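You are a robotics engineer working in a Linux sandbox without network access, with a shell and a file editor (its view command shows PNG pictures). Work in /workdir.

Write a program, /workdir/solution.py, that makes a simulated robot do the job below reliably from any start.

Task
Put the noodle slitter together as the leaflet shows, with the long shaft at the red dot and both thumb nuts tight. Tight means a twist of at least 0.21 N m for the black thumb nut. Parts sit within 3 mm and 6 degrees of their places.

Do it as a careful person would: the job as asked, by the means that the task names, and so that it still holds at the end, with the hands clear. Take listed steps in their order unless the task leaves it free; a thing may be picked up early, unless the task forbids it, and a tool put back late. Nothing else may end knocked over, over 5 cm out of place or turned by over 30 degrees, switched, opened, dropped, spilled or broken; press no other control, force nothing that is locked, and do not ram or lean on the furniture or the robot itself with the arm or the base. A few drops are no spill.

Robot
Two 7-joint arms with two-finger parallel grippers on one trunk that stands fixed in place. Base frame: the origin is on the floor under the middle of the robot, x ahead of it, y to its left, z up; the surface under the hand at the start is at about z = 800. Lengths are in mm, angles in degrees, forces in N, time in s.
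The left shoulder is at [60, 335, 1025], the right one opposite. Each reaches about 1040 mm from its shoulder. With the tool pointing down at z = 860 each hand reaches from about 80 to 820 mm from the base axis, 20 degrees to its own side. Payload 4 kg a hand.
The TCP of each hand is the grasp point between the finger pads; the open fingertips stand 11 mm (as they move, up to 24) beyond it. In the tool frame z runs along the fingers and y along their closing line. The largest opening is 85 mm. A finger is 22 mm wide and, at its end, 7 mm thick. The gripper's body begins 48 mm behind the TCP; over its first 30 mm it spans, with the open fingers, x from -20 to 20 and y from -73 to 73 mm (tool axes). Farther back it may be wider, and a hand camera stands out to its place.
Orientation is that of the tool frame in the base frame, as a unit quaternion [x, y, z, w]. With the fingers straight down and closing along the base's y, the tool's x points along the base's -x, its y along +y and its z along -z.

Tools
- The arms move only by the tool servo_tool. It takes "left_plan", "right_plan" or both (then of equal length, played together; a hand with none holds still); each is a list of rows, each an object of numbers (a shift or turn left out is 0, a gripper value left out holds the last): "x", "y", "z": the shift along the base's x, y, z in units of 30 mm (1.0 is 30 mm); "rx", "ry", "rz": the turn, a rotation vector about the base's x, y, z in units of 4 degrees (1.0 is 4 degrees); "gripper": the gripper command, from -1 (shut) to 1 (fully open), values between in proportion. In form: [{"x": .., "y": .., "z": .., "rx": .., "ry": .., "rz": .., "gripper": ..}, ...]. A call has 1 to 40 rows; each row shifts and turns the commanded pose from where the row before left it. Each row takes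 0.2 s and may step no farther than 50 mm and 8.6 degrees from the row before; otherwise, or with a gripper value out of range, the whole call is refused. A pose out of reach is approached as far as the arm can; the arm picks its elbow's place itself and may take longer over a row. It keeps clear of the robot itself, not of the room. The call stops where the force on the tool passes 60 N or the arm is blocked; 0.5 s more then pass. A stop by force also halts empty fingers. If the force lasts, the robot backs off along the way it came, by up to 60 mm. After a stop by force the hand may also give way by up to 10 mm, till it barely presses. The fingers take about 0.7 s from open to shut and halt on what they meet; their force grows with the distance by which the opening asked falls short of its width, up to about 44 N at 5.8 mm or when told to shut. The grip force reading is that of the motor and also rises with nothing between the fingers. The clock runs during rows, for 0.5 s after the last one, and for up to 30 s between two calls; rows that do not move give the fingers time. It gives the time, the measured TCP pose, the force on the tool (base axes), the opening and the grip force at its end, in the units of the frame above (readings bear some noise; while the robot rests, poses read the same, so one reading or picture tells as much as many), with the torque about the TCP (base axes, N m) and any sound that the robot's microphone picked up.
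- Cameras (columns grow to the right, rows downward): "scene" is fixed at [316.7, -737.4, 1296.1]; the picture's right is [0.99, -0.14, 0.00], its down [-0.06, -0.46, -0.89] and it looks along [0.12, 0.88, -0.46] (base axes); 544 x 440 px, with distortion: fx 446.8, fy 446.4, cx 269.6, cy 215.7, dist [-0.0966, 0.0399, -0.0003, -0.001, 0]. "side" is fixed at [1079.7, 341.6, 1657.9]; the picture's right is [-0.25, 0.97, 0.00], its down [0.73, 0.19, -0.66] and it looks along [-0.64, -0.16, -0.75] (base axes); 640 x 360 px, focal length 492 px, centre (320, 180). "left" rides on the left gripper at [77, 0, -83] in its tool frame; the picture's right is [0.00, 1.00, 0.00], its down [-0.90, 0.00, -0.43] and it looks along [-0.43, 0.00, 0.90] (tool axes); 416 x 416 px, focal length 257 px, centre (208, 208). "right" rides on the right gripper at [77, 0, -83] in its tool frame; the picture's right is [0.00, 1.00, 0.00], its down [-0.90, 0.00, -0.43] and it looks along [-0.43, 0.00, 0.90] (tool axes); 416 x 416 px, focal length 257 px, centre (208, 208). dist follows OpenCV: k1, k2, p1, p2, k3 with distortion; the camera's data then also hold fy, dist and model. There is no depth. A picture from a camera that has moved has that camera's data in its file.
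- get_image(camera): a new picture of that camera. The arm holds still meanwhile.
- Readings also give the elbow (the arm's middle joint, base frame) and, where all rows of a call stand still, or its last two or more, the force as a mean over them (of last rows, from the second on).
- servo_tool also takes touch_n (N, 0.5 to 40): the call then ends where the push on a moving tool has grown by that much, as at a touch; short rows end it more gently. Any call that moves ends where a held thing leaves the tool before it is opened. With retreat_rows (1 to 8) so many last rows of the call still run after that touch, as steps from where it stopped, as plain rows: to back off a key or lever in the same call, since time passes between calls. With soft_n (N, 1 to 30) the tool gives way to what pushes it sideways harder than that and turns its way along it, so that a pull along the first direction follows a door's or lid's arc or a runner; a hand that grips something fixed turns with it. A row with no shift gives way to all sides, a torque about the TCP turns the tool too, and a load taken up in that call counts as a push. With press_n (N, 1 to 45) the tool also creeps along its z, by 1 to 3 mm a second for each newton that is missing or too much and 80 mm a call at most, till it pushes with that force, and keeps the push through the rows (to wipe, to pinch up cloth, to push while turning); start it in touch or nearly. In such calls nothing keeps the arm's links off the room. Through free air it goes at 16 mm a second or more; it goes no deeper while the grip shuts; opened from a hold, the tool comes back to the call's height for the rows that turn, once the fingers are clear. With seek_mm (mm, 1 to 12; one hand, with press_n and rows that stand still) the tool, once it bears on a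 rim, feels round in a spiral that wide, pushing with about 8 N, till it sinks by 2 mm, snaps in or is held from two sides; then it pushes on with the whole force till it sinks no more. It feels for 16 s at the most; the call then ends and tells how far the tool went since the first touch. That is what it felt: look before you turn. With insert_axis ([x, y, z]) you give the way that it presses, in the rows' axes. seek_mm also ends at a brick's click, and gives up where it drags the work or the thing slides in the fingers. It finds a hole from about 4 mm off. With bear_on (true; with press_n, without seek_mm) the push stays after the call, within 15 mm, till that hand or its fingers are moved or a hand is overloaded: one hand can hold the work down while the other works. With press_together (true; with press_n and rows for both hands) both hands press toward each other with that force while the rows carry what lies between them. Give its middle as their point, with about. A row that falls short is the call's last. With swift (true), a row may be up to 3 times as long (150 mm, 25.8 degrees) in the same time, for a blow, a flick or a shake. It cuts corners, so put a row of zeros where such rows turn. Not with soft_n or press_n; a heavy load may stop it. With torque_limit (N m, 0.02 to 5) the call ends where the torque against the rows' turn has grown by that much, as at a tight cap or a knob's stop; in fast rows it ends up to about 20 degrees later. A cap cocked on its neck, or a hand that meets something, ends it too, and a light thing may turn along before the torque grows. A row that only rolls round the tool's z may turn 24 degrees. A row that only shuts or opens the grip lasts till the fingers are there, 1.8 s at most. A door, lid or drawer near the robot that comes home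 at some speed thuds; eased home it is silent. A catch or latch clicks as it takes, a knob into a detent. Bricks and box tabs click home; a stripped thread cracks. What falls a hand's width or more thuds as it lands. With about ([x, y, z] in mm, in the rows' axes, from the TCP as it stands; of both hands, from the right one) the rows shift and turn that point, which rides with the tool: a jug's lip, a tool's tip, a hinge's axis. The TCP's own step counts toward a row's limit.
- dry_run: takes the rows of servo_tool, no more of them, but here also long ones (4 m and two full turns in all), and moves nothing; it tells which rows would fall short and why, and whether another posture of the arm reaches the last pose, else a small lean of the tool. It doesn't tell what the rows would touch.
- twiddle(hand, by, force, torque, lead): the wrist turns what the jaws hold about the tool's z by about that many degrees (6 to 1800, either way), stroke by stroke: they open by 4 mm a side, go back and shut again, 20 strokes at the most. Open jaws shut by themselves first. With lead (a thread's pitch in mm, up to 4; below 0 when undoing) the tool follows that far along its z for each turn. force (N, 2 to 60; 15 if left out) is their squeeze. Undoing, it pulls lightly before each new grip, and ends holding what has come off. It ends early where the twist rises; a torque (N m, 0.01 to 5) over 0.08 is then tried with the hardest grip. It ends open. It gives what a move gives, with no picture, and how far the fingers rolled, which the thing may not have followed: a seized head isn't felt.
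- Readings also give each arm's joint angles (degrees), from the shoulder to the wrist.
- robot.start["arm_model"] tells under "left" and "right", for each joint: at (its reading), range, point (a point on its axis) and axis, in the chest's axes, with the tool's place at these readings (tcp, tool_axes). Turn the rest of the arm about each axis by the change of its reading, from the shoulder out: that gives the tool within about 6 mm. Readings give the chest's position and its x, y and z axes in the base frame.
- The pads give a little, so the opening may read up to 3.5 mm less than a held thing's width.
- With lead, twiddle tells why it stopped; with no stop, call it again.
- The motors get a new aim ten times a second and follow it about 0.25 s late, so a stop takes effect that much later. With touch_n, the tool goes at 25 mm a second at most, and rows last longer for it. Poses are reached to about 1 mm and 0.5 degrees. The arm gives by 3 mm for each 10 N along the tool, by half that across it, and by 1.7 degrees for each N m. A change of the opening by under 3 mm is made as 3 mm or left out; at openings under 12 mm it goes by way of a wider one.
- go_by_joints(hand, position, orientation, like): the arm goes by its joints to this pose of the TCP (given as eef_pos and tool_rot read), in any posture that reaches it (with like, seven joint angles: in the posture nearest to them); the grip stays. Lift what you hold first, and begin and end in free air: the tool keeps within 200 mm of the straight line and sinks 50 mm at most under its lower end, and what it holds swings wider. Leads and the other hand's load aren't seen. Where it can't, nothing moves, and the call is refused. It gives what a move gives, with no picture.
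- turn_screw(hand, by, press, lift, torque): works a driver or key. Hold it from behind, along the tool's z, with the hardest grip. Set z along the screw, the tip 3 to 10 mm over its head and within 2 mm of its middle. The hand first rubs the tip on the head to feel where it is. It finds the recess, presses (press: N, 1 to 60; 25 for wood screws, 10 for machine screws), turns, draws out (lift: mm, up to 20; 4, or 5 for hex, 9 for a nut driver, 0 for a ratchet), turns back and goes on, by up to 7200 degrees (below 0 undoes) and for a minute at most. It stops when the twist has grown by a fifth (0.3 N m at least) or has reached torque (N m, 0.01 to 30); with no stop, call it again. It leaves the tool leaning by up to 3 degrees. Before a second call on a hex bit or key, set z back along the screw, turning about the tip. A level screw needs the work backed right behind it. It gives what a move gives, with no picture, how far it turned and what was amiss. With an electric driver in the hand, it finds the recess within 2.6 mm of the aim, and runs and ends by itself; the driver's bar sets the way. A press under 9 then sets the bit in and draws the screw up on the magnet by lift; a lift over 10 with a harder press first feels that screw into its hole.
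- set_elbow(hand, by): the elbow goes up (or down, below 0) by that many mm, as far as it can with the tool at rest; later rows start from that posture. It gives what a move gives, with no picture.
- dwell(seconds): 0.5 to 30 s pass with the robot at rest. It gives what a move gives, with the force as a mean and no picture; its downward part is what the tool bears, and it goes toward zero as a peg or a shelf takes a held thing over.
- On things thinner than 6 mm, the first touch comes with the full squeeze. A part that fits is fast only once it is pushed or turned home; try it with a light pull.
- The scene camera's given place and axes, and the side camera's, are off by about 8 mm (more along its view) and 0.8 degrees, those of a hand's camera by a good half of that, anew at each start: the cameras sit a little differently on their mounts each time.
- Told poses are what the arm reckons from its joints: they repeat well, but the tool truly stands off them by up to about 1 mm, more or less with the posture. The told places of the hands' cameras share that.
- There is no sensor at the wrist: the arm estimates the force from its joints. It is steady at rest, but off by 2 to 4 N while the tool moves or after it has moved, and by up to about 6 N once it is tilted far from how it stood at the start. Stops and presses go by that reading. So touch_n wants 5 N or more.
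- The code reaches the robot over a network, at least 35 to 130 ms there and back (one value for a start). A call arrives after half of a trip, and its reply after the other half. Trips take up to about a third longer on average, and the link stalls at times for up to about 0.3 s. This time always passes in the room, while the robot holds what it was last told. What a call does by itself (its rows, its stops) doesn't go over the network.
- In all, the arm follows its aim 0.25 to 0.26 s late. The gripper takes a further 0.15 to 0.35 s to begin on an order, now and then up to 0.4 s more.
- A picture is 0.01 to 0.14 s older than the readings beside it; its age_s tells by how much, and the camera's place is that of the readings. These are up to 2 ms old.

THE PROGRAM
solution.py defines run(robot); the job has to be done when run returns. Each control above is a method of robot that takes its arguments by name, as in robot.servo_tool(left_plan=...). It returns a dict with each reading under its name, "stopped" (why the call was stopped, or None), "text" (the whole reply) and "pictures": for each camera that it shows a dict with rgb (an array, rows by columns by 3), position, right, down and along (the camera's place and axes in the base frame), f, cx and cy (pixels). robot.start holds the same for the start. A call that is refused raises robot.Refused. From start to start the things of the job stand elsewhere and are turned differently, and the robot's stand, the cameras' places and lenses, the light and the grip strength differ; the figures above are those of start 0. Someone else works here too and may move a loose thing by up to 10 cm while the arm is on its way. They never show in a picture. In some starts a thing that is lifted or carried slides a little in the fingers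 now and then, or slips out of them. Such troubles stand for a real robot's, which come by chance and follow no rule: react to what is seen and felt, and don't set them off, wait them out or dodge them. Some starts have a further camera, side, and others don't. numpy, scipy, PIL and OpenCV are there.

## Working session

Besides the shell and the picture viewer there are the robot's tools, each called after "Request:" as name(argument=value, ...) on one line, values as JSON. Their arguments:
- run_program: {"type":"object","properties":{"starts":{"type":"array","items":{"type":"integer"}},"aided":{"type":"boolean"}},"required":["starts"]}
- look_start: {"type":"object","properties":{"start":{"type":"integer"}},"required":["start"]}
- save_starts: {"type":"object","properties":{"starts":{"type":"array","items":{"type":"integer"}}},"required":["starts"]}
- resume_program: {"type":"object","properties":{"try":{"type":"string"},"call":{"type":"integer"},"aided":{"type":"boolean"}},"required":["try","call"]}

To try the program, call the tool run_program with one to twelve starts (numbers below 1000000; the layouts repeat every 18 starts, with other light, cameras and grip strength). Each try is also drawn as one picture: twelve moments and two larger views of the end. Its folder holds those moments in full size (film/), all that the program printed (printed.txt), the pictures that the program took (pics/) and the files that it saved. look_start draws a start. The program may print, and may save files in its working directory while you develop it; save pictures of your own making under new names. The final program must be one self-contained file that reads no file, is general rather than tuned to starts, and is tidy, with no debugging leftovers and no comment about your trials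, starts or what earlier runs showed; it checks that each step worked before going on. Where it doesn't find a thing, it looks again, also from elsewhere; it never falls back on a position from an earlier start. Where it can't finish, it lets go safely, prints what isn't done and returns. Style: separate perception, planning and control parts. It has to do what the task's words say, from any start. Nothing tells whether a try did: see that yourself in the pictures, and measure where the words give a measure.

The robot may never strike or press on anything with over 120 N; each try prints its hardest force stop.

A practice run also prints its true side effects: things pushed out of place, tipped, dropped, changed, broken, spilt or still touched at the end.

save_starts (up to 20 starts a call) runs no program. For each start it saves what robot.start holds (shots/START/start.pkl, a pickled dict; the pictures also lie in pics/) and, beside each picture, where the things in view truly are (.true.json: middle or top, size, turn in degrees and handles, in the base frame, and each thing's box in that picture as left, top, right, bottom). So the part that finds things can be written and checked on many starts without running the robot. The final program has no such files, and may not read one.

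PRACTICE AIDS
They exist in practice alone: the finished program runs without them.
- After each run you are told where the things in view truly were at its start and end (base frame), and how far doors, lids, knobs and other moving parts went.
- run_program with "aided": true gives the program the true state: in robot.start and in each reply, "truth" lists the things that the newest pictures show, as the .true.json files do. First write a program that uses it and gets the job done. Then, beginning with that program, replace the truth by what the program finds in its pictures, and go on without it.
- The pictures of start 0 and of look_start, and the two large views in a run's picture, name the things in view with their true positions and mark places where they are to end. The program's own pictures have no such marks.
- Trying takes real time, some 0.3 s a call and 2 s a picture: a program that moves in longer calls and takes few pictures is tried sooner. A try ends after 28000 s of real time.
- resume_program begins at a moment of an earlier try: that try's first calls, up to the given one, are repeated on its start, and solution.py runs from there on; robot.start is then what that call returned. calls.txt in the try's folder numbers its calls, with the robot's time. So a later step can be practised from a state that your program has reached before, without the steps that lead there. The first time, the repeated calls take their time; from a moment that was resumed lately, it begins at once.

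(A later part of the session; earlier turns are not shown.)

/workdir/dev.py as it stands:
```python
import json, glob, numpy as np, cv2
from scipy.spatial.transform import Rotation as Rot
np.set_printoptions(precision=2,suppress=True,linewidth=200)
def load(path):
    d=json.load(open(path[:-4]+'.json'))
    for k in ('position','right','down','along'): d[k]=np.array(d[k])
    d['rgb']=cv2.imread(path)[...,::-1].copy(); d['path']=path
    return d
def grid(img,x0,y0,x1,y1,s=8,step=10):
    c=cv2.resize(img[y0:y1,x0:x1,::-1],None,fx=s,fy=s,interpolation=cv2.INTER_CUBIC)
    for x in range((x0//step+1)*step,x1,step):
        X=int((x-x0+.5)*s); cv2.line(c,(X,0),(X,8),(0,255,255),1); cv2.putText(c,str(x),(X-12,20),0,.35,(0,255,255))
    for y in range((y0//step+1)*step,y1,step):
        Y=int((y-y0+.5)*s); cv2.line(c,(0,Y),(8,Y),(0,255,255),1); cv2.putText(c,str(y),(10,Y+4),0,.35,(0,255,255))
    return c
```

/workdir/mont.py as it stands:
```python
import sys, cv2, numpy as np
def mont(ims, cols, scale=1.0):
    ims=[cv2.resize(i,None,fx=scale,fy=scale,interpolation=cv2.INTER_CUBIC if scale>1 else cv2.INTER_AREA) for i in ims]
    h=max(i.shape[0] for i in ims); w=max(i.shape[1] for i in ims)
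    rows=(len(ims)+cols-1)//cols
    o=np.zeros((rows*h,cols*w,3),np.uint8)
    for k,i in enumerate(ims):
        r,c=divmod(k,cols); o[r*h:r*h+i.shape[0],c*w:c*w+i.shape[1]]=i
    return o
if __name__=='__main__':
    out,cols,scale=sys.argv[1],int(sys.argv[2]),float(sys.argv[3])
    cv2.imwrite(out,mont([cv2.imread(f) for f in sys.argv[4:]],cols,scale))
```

Request:
run_program(starts=[5,12,7])

```text
start 5: the program crashed; ended at 16 s after 4 calls; force stops 0; side effects: none; picture: runs/006_start5/film.png
truly, at the start (base frame, mm): slitter frame middle [444.0, 220.0, 865.0], turned -175.0 degrees; short shaft middle [615.0, 524.0, 861.0], turned -121.0 degrees; long shaft middle [590.0, 481.0, 871.0], turned -121.0 degrees; steel slitting ring middle [650.0, 308.0, 806.0], turned 146.0 degrees; blue spacer middle [684.0, 204.0, 806.0], turned 163.0 degrees; steel slitting ring middle [347.0, 581.0, 806.0], turned -171.0 degrees; blue spacer middle [513.0, -144.0, 806.0], turned 142.0 degrees; steel slitting ring middle [539.0, 675.0, 806.0], turned -39.0 degrees; blue spacer middle [681.0, -149.0, 806.0], turned -10.0 degrees; steel slitting ring middle [397.0, 446.0, 806.0], turned -118.0 degrees; blue spacer middle [610.0, 176.0, 806.0], turned 94.0 degrees; steel slitting ring middle [807.0, 534.0, 806.0], turned -90.0 degrees; blue spacer middle [457.0, -82.0, 806.0], turned 157.0 degrees; red gear middle [383.0, 341.0, 806.0], turned -117.0 degrees; red gear middle [435.0, 29.0, 806.0], turned -46.0 degrees; bearing plate middle [558.0, 39.0, 805.0], turned -105.0 degrees
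truly, at the end (base frame, mm): slitter frame middle [444.0, 220.0, 865.0], turned -175.0 degrees; short shaft middle [615.0, 524.0, 861.0], turned -121.0 degrees; long shaft middle [590.0, 481.0, 871.0], turned -121.0 degrees; steel slitting ring middle [650.0, 308.0, 806.0], turned 146.0 degrees; blue spacer middle [684.0, 204.0, 806.0], turned 163.0 degrees; steel slitting ring middle [347.0, 581.0, 806.0], turned -171.0 degrees; blue spacer middle [513.0, -144.0, 806.0], turned 142.0 degrees; steel slitting ring middle [539.0, 675.0, 806.0], turned -39.0 degrees; blue spacer middle [681.0, -149.0, 806.0], turned -10.0 degrees; steel slitting ring middle [397.0, 446.0, 806.0], turned -118.0 degrees; blue spacer middle [610.0, 176.0, 806.0], turned 94.0 degrees; steel slitting ring middle [807.0, 534.0, 806.0], turned -90.0 degrees; blue spacer middle [457.0, -82.0, 806.0], turned 157.0 degrees; red gear middle [383.0, 341.0, 806.0], turned -117.0 degrees; red gear middle [435.0, 29.0, 806.0], turned -46.0 degrees; bearing plate middle [558.0, 39.0, 805.0], turned -105.0 degrees
Traceback (most recent call last):
  File "solution.py", line 65, in run
    shot(R,[330,-280,1100],180,-25);shot(R,[590,-280,1100],180,-25)
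    ~~~~^^^^^^^^^^^^^^^^^^^^^^^^^^^
  File "solution.py", line 60, in shot
    pic=a.picture(); pic['tcp']=a.pos; pic['rot']=a.rot.as_quat(); pic['side']=a.side; pic['joints']=a.joints
  File "solution.py", line 53, in picture
    return self.note(self.robot.get_image(camera=self.side))["pictures"][self.side]
           ~~~~~~~~~^^^^^^^^^^^^^^^^^^^^^^^^^^^^^^^^^^^^^^^^
  File "solution.py", line 17, in note
    self.pos = np.array(reply[self.side + "_eef_pos"], float)
                        ~~~~~^^^^^^^^^^^^^^^^^^^^^^^^
KeyError: 'right_eef_pos'

start 12: the program crashed; ended at 17 s after 4 calls; force stops 0; side effects: none; picture: runs/006_start12/film.png
truly, at the start (base frame, mm): slitter frame middle [661.0, 181.0, 865.0], turned -110.0 degrees; short shaft middle [651.0, 510.0, 861.0], turned -74.0 degrees; long shaft middle [664.0, 462.0, 871.0], turned -74.0 degrees; steel slitting ring middle [469.0, 401.0, 806.0], turned -117.0 degrees; blue spacer middle [644.0, 31.0, 806.0], turned 33.0 degrees; steel slitting ring middle [559.0, 475.0, 806.0], turned 109.0 degrees; blue spacer middle [495.0, -339.0, 806.0], turned -160.0 degrees; steel slitting ring middle [435.0, 237.0, 806.0], turned -24.0 degrees; blue spacer middle [539.0, 178.0, 806.0], turned -160.0 degrees; steel slitting ring middle [568.0, 399.0, 806.0], turned 164.0 degrees; blue spacer middle [418.0, 329.0, 806.0], turned 51.0 degrees; steel slitting ring middle [470.0, 570.0, 806.0], turned -79.0 degrees; blue spacer middle [570.0, -228.0, 806.0], turned 15.0 degrees; red gear middle [454.0, -150.0, 806.0], turned 52.0 degrees; red gear middle [419.0, -59.0, 806.0], turned 32.0 degrees; bearing plate middle [637.0, -93.0, 805.0], turned -20.0 degrees
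truly, at the end (base frame, mm): slitter frame middle [661.0, 181.0, 865.0], turned -110.0 degrees; short shaft middle [651.0, 510.0, 861.0], turned -74.0 degrees; long shaft middle [664.0, 462.0, 871.0], turned -74.0 degrees; steel slitting ring middle [469.0, 401.0, 806.0], turned -117.0 degrees; blue spacer middle [644.0, 31.0, 806.0], turned 33.0 degrees; steel slitting ring middle [559.0, 475.0, 806.0], turned 109.0 degrees; blue spacer middle [495.0, -339.0, 806.0], turned -160.0 degrees; steel slitting ring middle [435.0, 237.0, 806.0], turned -24.0 degrees; blue spacer middle [539.0, 178.0, 806.0], turned -160.0 degrees; steel slitting ring middle [568.0, 399.0, 806.0], turned 164.0 degrees; blue spacer middle [418.0, 329.0, 806.0], turned 51.0 degrees; steel slitting ring middle [470.0, 570.0, 806.0], turned -79.0 degrees; blue spacer middle [570.0, -228.0, 806.0], turned 15.0 degrees; red gear middle [454.0, -150.0, 806.0], turned 52.0 degrees; red gear middle [419.0, -59.0, 806.0], turned 32.0 degrees; bearing plate middle [637.0, -93.0, 805.0], turned -20.0 degrees
Traceback (most recent call last):
  File "solution.py", line 65, in run
    shot(R,[330,-280,1100],180,-25);shot(R,[590,-280,1100],180,-25)
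    ~~~~^^^^^^^^^^^^^^^^^^^^^^^^^^^
  File "solution.py", line 60, in shot
    pic=a.picture(); pic['tcp']=a.pos; pic['rot']=a.rot.as_quat(); pic['side']=a.side; pic['joints']=a.joints
  File "solution.py", line 53, in picture
    return self.note(self.robot.get_image(camera=self.side))["pictures"][self.side]
           ~~~~~~~~~^^^^^^^^^^^^^^^^^^^^^^^^^^^^^^^^^^^^^^^^
  File "solution.py", line 17, in note
    self.pos = np.array(reply[self.side + "_eef_pos"], float)
                        ~~~~~^^^^^^^^^^^^^^^^^^^^^^^^
KeyError: 'right_eef_pos'

start 7: the program crashed; ended at 16 s after 4 calls; force stops 0; side effects: none; picture: runs/006_start7/film.png
truly, at the start (base frame, mm): slitter frame middle [485.0, 187.0, 865.0], turned -94.0 degrees; short shaft middle [584.0, 458.0, 861.0], turned -66.0 degrees; long shaft middle [605.0, 412.0, 871.0], turned -66.0 degrees; steel slitting ring middle [324.0, 230.0, 806.0], turned -90.0 degrees; blue spacer middle [548.0, 57.0, 806.0], turned -88.0 degrees; steel slitting ring middle [532.0, 612.0, 806.0], turned -121.0 degrees; blue spacer middle [341.0, -102.0, 806.0], turned 92.0 degrees; steel slitting ring middle [321.0, 533.0, 806.0], turned 66.0 degrees; blue spacer middle [604.0, 44.0, 806.0], turned 4.0 degrees; steel slitting ring middle [344.0, 403.0, 806.0], turned 134.0 degrees; blue spacer middle [527.0, -146.0, 806.0], turned 152.0 degrees; steel slitting ring middle [657.0, 209.0, 806.0], turned -58.0 degrees; blue spacer middle [407.0, -124.0, 806.0], turned 142.0 degrees; red gear middle [502.0, -8.0, 806.0], turned 71.0 degrees; red gear middle [474.0, -263.0, 806.0], turned 4.0 degrees; bearing plate middle [673.0, -209.0, 805.0], turned 36.0 degrees
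truly, at the end (base frame, mm): slitter frame middle [485.0, 187.0, 865.0], turned -94.0 degrees; short shaft middle [584.0, 458.0, 861.0], turned -66.0 degrees; long shaft middle [605.0, 412.0, 871.0], turned -66.0 degrees; steel slitting ring middle [324.0, 230.0, 806.0], turned -90.0 degrees; blue spacer middle [548.0, 57.0, 806.0], turned -88.0 degrees; steel slitting ring middle [532.0, 612.0, 806.0], turned -121.0 degrees; blue spacer middle [341.0, -102.0, 806.0], turned 92.0 degrees; steel slitting ring middle [321.0, 533.0, 806.0], turned 66.0 degrees; blue spacer middle [604.0, 44.0, 806.0], turned 4.0 degrees; steel slitting ring middle [344.0, 403.0, 806.0], turned 134.0 degrees; blue spacer middle [527.0, -146.0, 806.0], turned 152.0 degrees; steel slitting ring middle [657.0, 209.0, 806.0], turned -58.0 degrees; blue spacer middle [407.0, -124.0, 806.0], turned 142.0 degrees; red gear middle [502.0, -8.0, 806.0], turned 71.0 degrees; red gear middle [474.0, -263.0, 806.0], turned 4.0 degrees; bearing plate middle [673.0, -209.0, 805.0], turned 36.0 degrees
Traceback (most recent call last):
  File "solution.py", line 65, in run
    shot(R,[330,-280,1100],180,-25);shot(R,[590,-280,1100],180,-25)
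    ~~~~^^^^^^^^^^^^^^^^^^^^^^^^^^^
  File "solution.py", line 60, in shot
    pic=a.picture(); pic['tcp']=a.pos; pic['rot']=a.rot.as_quat(); pic['side']=a.side; pic['joints']=a.joints
  File "solution.py", line 53, in picture
    return self.note(self.robot.get_image(camera=self.side))["pictures"][self.side]
           ~~~~~~~~~^^^^^^^^^^^^^^^^^^^^^^^^^^^^^^^^^^^^^^^^
  File "solution.py", line 17, in note
    self.pos = np.array(reply[self.side + "_eef_pos"], float)
                        ~~~~~^^^^^^^^^^^^^^^^^^^^^^^^
KeyError: 'right_eef_pos'
```

```bash
cd /workdir; ls -ld --time-style=full-iso runs/*; python3 - <<'E'
import pickle,cv2,glob
from mont import mont
v=pickle.load(open(glob.glob('runs/*_start5/views.pkl')[0],'rb'))
cv2.imwrite('v/a.png',mont([p['rgb'][...,::-1] for p in v],4,1))
for p in v: print(p['joints'])
E
```

```text
drwxr-xr-x 4 agent agent 4096 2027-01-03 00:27:28.967947734 +0000 runs/002_start0
drwxr-xr-x 4 agent agent 4096 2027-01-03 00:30:44.231938965 +0000 runs/003_start0
drwxr-xr-x 4 agent agent 4096 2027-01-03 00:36:12.223924235 +0000 runs/004_start0
drwxr-xr-x 4 agent agent 4096 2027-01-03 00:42:01.883908533 +0000 runs/005_start5
drwxr-xr-x 4 agent agent 4096 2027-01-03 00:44:52.295900880 +0000 runs/006_start12
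drwxr-xr-x 4 agent agent 4096 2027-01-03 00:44:50.467900962 +0000 runs/006_start5
drwxr-xr-x 4 agent agent 4096 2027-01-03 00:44:50.603900956 +0000 runs/006_start7Traceback (most recent call last):
  File "<stdin>", line 3, in <module>
IndexError: list index out of range
```

View /workdir/v/a.png

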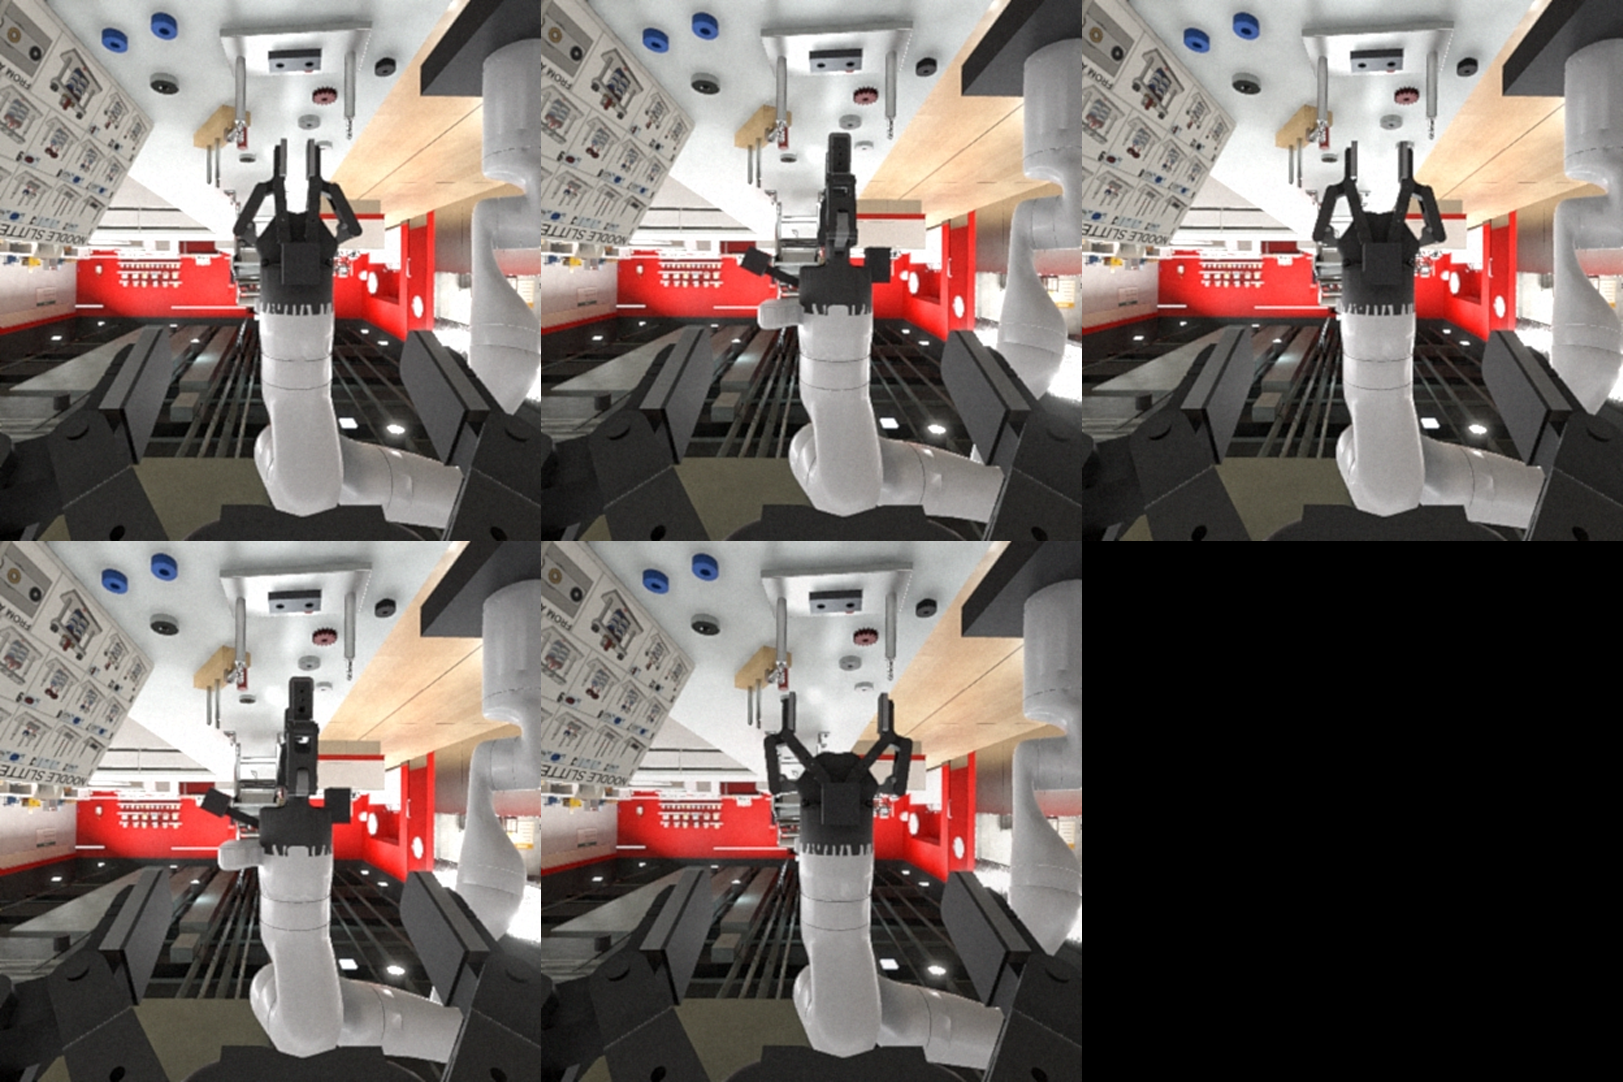

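```bash
cd /workdir; sed -i 's/return self.note(self.robot.get_image(camera=self.side))\["pictures"\]/return self.robot.get_image(camera=self.side)["pictures"]/' solution.py src/arm0.py; sed -i 's/rest=1)/rest=2)/' solution.py
```

```text
(no output)
```

Request:
run_program(starts=[5,12,7,14,3,17])

```text
start 5: the program ran to its end; ended at 65 s after 35 calls; force stops 0; side effects: none; picture: runs/007_start5/film.png
truly, at the start (base frame, mm): slitter frame middle [444.0, 220.0, 865.0], turned -175.0 degrees; short shaft middle [615.0, 524.0, 861.0], turned -121.0 degrees; long shaft middle [590.0, 481.0, 871.0], turned -121.0 degrees; steel slitting ring middle [650.0, 308.0, 806.0], turned 146.0 degrees; blue spacer middle [684.0, 204.0, 806.0], turned 163.0 degrees; steel slitting ring middle [347.0, 581.0, 806.0], turned -171.0 degrees; blue spacer middle [513.0, -144.0, 806.0], turned 142.0 degrees; steel slitting ring middle [539.0, 675.0, 806.0], turned -39.0 degrees; blue spacer middle [681.0, -149.0, 806.0], turned -10.0 degrees; steel slitting ring middle [397.0, 446.0, 806.0], turned -118.0 degrees; blue spacer middle [610.0, 176.0, 806.0], turned 94.0 degrees; steel slitting ring middle [807.0, 534.0, 806.0], turned -90.0 degrees; blue spacer middle [457.0, -82.0, 806.0], turned 157.0 degrees; red gear middle [383.0, 341.0, 806.0], turned -117.0 degrees; red gear middle [435.0, 29.0, 806.0], turned -46.0 degrees; bearing plate middle [558.0, 39.0, 805.0], turned -105.0 degrees
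truly, at the end (base frame, mm): slitter frame middle [444.0, 220.0, 865.0], turned -175.0 degrees; short shaft middle [615.0, 524.0, 861.0], turned -121.0 degrees; long shaft middle [590.0, 481.0, 871.0], turned -121.0 degrees; steel slitting ring middle [650.0, 308.0, 806.0], turned 146.0 degrees; blue spacer middle [684.0, 204.0, 806.0], turned 163.0 degrees; steel slitting ring middle [347.0, 581.0, 806.0], turned -171.0 degrees; blue spacer middle [513.0, -144.0, 806.0], turned 142.0 degrees; steel slitting ring middle [539.0, 675.0, 806.0], turned -39.0 degrees; blue spacer middle [681.0, -149.0, 806.0], turned -10.0 degrees; steel slitting ring middle [397.0, 446.0, 806.0], turned -118.0 degrees; blue spacer middle [610.0, 176.0, 806.0], turned 94.0 degrees; steel slitting ring middle [807.0, 534.0, 806.0], turned -90.0 degrees; blue spacer middle [457.0, -82.0, 806.0], turned 157.0 degrees; red gear middle [383.0, 341.0, 806.0], turned -117.0 degrees; red gear middle [435.0, 29.0, 806.0], turned -46.0 degrees; bearing plate middle [558.0, 39.0, 805.0], turned -105.0 degrees

start 12: the program ran to its end; ended at 67 s after 35 calls; force stops 0; side effects: none; picture: runs/007_start12/film.png
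truly, at the start (base frame, mm): slitter frame middle [661.0, 181.0, 865.0], turned -110.0 degrees; short shaft middle [651.0, 510.0, 861.0], turned -74.0 degrees; long shaft middle [664.0, 462.0, 871.0], turned -74.0 degrees; steel slitting ring middle [469.0, 401.0, 806.0], turned -117.0 degrees; blue spacer middle [644.0, 31.0, 806.0], turned 33.0 degrees; steel slitting ring middle [559.0, 475.0, 806.0], turned 109.0 degrees; blue spacer middle [495.0, -339.0, 806.0], turned -160.0 degrees; steel slitting ring middle [435.0, 237.0, 806.0], turned -24.0 degrees; blue spacer middle [539.0, 178.0, 806.0], turned -160.0 degrees; steel slitting ring middle [568.0, 399.0, 806.0], turned 164.0 degrees; blue spacer middle [418.0, 329.0, 806.0], turned 51.0 degrees; steel slitting ring middle [470.0, 570.0, 806.0], turned -79.0 degrees; blue spacer middle [570.0, -228.0, 806.0], turned 15.0 degrees; red gear middle [454.0, -150.0, 806.0], turned 52.0 degrees; red gear middle [419.0, -59.0, 806.0], turned 32.0 degrees; bearing plate middle [637.0, -93.0, 805.0], turned -20.0 degrees
truly, at the end (base frame, mm): slitter frame middle [661.0, 181.0, 865.0], turned -110.0 degrees; short shaft middle [651.0, 510.0, 861.0], turned -74.0 degrees; long shaft middle [664.0, 462.0, 871.0], turned -74.0 degrees; steel slitting ring middle [469.0, 401.0, 806.0], turned -117.0 degrees; blue spacer middle [644.0, 31.0, 806.0], turned 33.0 degrees; steel slitting ring middle [559.0, 475.0, 806.0], turned 109.0 degrees; blue spacer middle [495.0, -339.0, 806.0], turned -160.0 degrees; steel slitting ring middle [435.0, 237.0, 806.0], turned -24.0 degrees; blue spacer middle [539.0, 178.0, 806.0], turned -160.0 degrees; steel slitting ring middle [568.0, 399.0, 806.0], turned 164.0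 degrees; blue spacer middle [418.0, 329.0, 806.0], turned 51.0 degrees; steel slitting ring middle [470.0, 570.0, 806.0], turned -79.0 degrees; blue spacer middle [570.0, -228.0, 806.0], turned 15.0 degrees; red gear middle [454.0, -150.0, 806.0], turned 52.0 degrees; red gear middle [419.0, -59.0, 806.0], turned 32.0 degrees; bearing plate middle [637.0, -93.0, 805.0], turned -20.0 degrees

start 7: the program ran to its end; ended at 64 s after 35 calls; force stops 0; side effects: none; picture: runs/007_start7/film.png
truly, at the start (base frame, mm): slitter frame middle [485.0, 187.0, 865.0], turned -94.0 degrees; short shaft middle [584.0, 458.0, 861.0], turned -66.0 degrees; long shaft middle [605.0, 412.0, 871.0], turned -66.0 degrees; steel slitting ring middle [324.0, 230.0, 806.0], turned -90.0 degrees; blue spacer middle [548.0, 57.0, 806.0], turned -88.0 degrees; steel slitting ring middle [532.0, 612.0, 806.0], turned -121.0 degrees; blue spacer middle [341.0, -102.0, 806.0], turned 92.0 degrees; steel slitting ring middle [321.0, 533.0, 806.0], turned 66.0 degrees; blue spacer middle [604.0, 44.0, 806.0], turned 4.0 degrees; steel slitting ring middle [344.0, 403.0, 806.0], turned 134.0 degrees; blue spacer middle [527.0, -146.0, 806.0], turned 152.0 degrees; steel slitting ring middle [657.0, 209.0, 806.0], turned -58.0 degrees; blue spacer middle [407.0, -124.0, 806.0], turned 142.0 degrees; red gear middle [502.0, -8.0, 806.0], turned 71.0 degrees; red gear middle [474.0, -263.0, 806.0], turned 4.0 degrees; bearing plate middle [673.0, -209.0, 805.0], turned 36.0 degrees
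truly, at the end (base frame, mm): slitter frame middle [485.0, 187.0, 865.0], turned -94.0 degrees; short shaft middle [584.0, 458.0, 861.0], turned -66.0 degrees; long shaft middle [605.0, 412.0, 871.0], turned -66.0 degrees; steel slitting ring middle [324.0, 230.0, 806.0], turned -90.0 degrees; blue spacer middle [548.0, 57.0, 806.0], turned -88.0 degrees; steel slitting ring middle [532.0, 612.0, 806.0], turned -121.0 degrees; blue spacer middle [341.0, -102.0, 806.0], turned 92.0 degrees; steel slitting ring middle [321.0, 533.0, 806.0], turned 66.0 degrees; blue spacer middle [604.0, 44.0, 806.0], turned 4.0 degrees; steel slitting ring middle [344.0, 403.0, 806.0], turned 134.0 degrees; blue spacer middle [527.0, -146.0, 806.0], turned 152.0 degrees; steel slitting ring middle [657.0, 209.0, 806.0], turned -58.0 degrees; blue spacer middle [407.0, -124.0, 806.0], turned 142.0 degrees; red gear middle [502.0, -8.0, 806.0], turned 71.0 degrees; red gear middle [474.0, -263.0, 806.0], turned 4.0 degrees; bearing plate middle [673.0, -209.0, 805.0], turned 36.0 degrees

start 14: the program ran to its end; ended at 65 s after 35 calls; force stops 0; side effects: none; picture: runs/007_start14/film.png
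truly, at the start (base frame, mm): slitter frame middle [462.0, 216.0, 865.0], turned -10.0 degrees; short shaft middle [600.0, 500.0, 861.0], turned -111.0 degrees; long shaft middle [581.0, 454.0, 871.0], turned -111.0 degrees; steel slitting ring middle [430.0, 544.0, 806.0], turned -165.0 degrees; blue spacer middle [292.0, -13.0, 806.0], turned -119.0 degrees; steel slitting ring middle [318.0, 375.0, 806.0], turned 90.0 degrees; blue spacer middle [485.0, 28.0, 806.0], turned 48.0 degrees; steel slitting ring middle [455.0, 368.0, 806.0], turned 170.0 degrees; blue spacer middle [358.0, -232.0, 806.0], turned 156.0 degrees; steel slitting ring middle [584.0, 85.0, 806.0], turned -62.0 degrees; blue spacer middle [612.0, 152.0, 806.0], turned 69.0 degrees; steel slitting ring middle [319.0, 638.0, 806.0], turned 157.0 degrees; blue spacer middle [644.0, -144.0, 806.0], turned -34.0 degrees; red gear middle [372.0, 63.0, 806.0], turned -111.0 degrees; red gear middle [253.0, -93.0, 806.0], turned 118.0 degrees; bearing plate middle [535.0, -173.0, 805.0], turned 85.0 degrees
truly, at the end (base frame, mm): slitter frame middle [462.0, 216.0, 865.0], turned -10.0 degrees; short shaft middle [600.0, 500.0, 861.0], turned -111.0 degrees; long shaft middle [581.0, 454.0, 871.0], turned -111.0 degrees; steel slitting ring middle [430.0, 544.0, 806.0], turned -165.0 degrees; blue spacer middle [292.0, -13.0, 806.0], turned -119.0 degrees; steel slitting ring middle [318.0, 375.0, 806.0], turned 90.0 degrees; blue spacer middle [485.0, 28.0, 806.0], turned 48.0 degrees; steel slitting ring middle [455.0, 368.0, 806.0], turned 170.0 degrees; blue spacer middle [358.0, -232.0, 806.0], turned 156.0 degrees; steel slitting ring middle [584.0, 85.0, 806.0], turned -62.0 degrees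; blue spacer middle [612.0, 152.0, 806.0], turned 69.0 degrees; steel slitting ring middle [319.0, 638.0, 806.0], turned 157.0 degrees; blue spacer middle [644.0, -144.0, 806.0], turned -34.0 degrees; red gear middle [372.0, 63.0, 806.0], turned -111.0 degrees; red gear middle [253.0, -93.0, 806.0], turned 118.0 degrees; bearing plate middle [535.0, -173.0, 805.0], turned 85.0 degrees

start 3: the program ran to its end; ended at 64 s after 35 calls; force stops 0; side effects: none; picture: runs/007_start3/film.png
truly, at the start (base frame, mm): slitter frame middle [429.0, 92.0, 865.0], turned 78.0 degrees; short shaft middle [484.0, 576.0, 861.0], turned -86.0 degrees; long shaft middle [488.0, 526.0, 871.0], turned -86.0 degrees; steel slitting ring middle [606.0, 327.0, 806.0], turned -63.0 degrees; blue spacer middle [442.0, -119.0, 806.0], turned -53.0 degrees; steel slitting ring middle [399.0, 525.0, 806.0], turned -124.0 degrees; blue spacer middle [265.0, 7.0, 806.0], turned -66.0 degrees; steel slitting ring middle [244.0, 606.0, 806.0], turned 11.0 degrees; blue spacer middle [320.0, 115.0, 806.0], turned 104.0 degrees; steel slitting ring middle [387.0, 380.0, 806.0], turned 149.0 degrees; blue spacer middle [438.0, 268.0, 806.0], turned 68.0 degrees; steel slitting ring middle [578.0, 404.0, 806.0], turned -11.0 degrees; blue spacer middle [479.0, -198.0, 806.0], turned -169.0 degrees; red gear middle [582.0, 101.0, 806.0], turned 96.0 degrees; red gear middle [370.0, -160.0, 806.0], turned -48.0 degrees; bearing plate middle [580.0, -44.0, 805.0], turned -92.0 degrees
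truly, at the end (base frame, mm): slitter frame middle [429.0, 92.0, 865.0], turned 78.0 degrees; short shaft middle [484.0, 576.0, 861.0], turned -86.0 degrees; long shaft middle [488.0, 526.0, 871.0], turned -86.0 degrees; steel slitting ring middle [606.0, 327.0, 806.0], turned -63.0 degrees; blue spacer middle [442.0, -119.0, 806.0], turned -53.0 degrees; steel slitting ring middle [399.0, 525.0, 806.0], turned -124.0 degrees; blue spacer middle [265.0, 7.0, 806.0], turned -66.0 degrees; steel slitting ring middle [244.0, 606.0, 806.0], turned 11.0 degrees; blue spacer middle [320.0, 115.0, 806.0], turned 104.0 degrees; steel slitting ring middle [387.0, 380.0, 806.0], turned 149.0 degrees; blue spacer middle [438.0, 268.0, 806.0], turned 68.0 degrees; steel slitting ring middle [578.0, 404.0, 806.0], turned -11.0 degrees; blue spacer middle [479.0, -198.0, 806.0], turned -169.0 degrees; red gear middle [582.0, 101.0, 806.0], turned 96.0 degrees; red gear middle [370.0, -160.0, 806.0], turned -48.0 degrees; bearing plate middle [580.0, -44.0, 805.0], turned -92.0 degrees

start 17: the program ran to its end; ended at 63 s after 35 calls; force stops 0; side effects: none; picture: runs/007_start17/film.png
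truly, at the start (base frame, mm): slitter frame middle [522.0, 175.0, 865.0], turned -89.0 degrees; short shaft middle [614.0, 449.0, 861.0], turned -87.0 degrees; long shaft middle [617.0, 399.0, 871.0], turned -87.0 degrees; steel slitting ring middle [524.0, 345.0, 806.0], turned -113.0 degrees; blue spacer middle [656.0, -239.0, 806.0], turned -140.0 degrees; steel slitting ring middle [680.0, 570.0, 806.0], turned -161.0 degrees; blue spacer middle [476.0, 8.0, 806.0], turned -99.0 degrees; steel slitting ring middle [488.0, 535.0, 806.0], turned 22.0 degrees; blue spacer middle [676.0, -23.0, 806.0], turned 43.0 degrees; steel slitting ring middle [596.0, -37.0, 806.0], turned 104.0 degrees; blue spacer middle [421.0, 172.0, 806.0], turned 16.0 degrees; steel slitting ring middle [654.0, 112.0, 806.0], turned 110.0 degrees; blue spacer middle [404.0, -141.0, 806.0], turned -98.0 degrees; red gear middle [493.0, -62.0, 806.0], turned 27.0 degrees; red gear middle [735.0, -140.0, 806.0], turned 165.0 degrees; bearing plate middle [553.0, -165.0, 805.0], turned -170.0 degrees
truly, at the end (base frame, mm): slitter frame middle [522.0, 175.0, 865.0], turned -89.0 degrees; short shaft middle [614.0, 449.0, 861.0], turned -87.0 degrees; long shaft middle [617.0, 399.0, 871.0], turned -87.0 degrees; steel slitting ring middle [524.0, 345.0, 806.0], turned -113.0 degrees; blue spacer middle [656.0, -239.0, 806.0], turned -140.0 degrees; steel slitting ring middle [680.0, 570.0, 806.0], turned -161.0 degrees; blue spacer middle [476.0, 8.0, 806.0], turned -99.0 degrees; steel slitting ring middle [488.0, 535.0, 806.0], turned 22.0 degrees; blue spacer middle [676.0, -23.0, 806.0], turned 43.0 degrees; steel slitting ring middle [596.0, -37.0, 806.0], turned 104.0 degrees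; blue spacer middle [421.0, 172.0, 806.0], turned 16.0 degrees; steel slitting ring middle [654.0, 112.0, 806.0], turned 110.0 degrees; blue spacer middle [404.0, -141.0, 806.0], turned -98.0 degrees; red gear middle [493.0, -62.0, 806.0], turned 27.0 degrees; red gear middle [735.0, -140.0, 806.0], turned 165.0 degrees; bearing plate middle [553.0, -165.0, 805.0], turned -170.0 degrees
```

```bash
cd /workdir; ls -ld --time-style=full-iso runs/007*; python3 - <<'E'
import pickle,cv2,glob
from mont import mont
v=pickle.load(open(glob.glob('runs/*_start5/views.pkl')[0],'rb'))
cv2.imwrite('v/a.png',mont([p['rgb'][...,::-1] for p in v],4,0.9))
from dev import *
for p in v: print(p['joints'],Rot.from_quat(p['rot']).inv().apply(p['position']-p['tcp']))
E
```

```text
drwxr-xr-x 4 agent agent 4096 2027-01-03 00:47:57.375892568 +0000 runs/007_start12
drwxr-xr-x 4 agent agent 4096 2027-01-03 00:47:31.347893737 +0000 runs/007_start14
drwxr-xr-x 4 agent agent 4096 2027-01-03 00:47:25.775893987 +0000 runs/007_start17
drwxr-xr-x 4 agent agent 4096 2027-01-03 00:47:38.211893429 +0000 runs/007_start3
drwxr-xr-x 4 agent agent 4096 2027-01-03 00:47:56.435892610 +0000 runs/007_start5
drwxr-xr-x 4 agent agent 4096 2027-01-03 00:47:33.603893635 +0000 runs/007_start7
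[-7.7, -24.4, -14.1, 118.7, -3.5, 59.8, -5.8] [ 76.87  -0.74 -82.61]
[-6.6, 13.6, -17.6, 87.0, 9.9, 55.5, -13.8] [ 76.85  -0.53 -82.62]
[27.3, 14.9, -5.6, 96.0, 1.7, 69.4, -123.5] [ 76.75  -1.1  -82.98]
[16.0, 15.9, -20.0, 95.6, 5.7, 69.6, -37.5] [ 77.03  -1.01 -82.85]
[-0.5, 19.9, -43.4, 95.0, 14.2, 71.0, 63.9] [ 77.23  -0.62 -82.76]
[-15.3, -8.3, 38.0, 108.0, -16.5, 64.2, 59.0] [ 77.76   0.59 -82.2 ]
[-10.0, 21.7, 30.6, 77.4, -28.4, 65.1, 44.9] [ 77.6    0.49 -82.08]
[28.6, 13.0, 27.7, 88.3, -5.8, 55.1, -0.5] [ 77.66   0.49 -81.73]
[53.3, 29.7, 25.6, 64.3, 1.2, 67.1, -33.3] [ 77.38   0.69 -81.85]
[87.1, 6.6, 22.9, 95.4, 21.6, 68.7, -70.8] [ 77.38   0.39 -81.85]
[81.1, -31.7, 28.0, 119.7, 35.9, 75.6, -59.9] [ 77.83   0.78 -81.86]
[61.8, 17.0, 54.4, 101.8, -14.5, 68.7, -113.2] [ 77.56   0.86 -81.8 ]
[48.6, 13.9, 36.0, 101.6, -8.5, 67.0, -29.9] [ 77.48   0.76 -81.62]
[34.7, 12.8, 18.7, 101.3, -4.7, 66.5, 55.5] [ 77.56   0.73 -81.77]
[24.4, 12.8, 5.8, 100.7, -1.4, 66.6, 141.8] [ 77.59   0.69 -81.83]
[31.1, 16.0, 10.0, 96.0, 15.7, 49.1, 134.9] [ 77.34   0.29 -82.  ]
```

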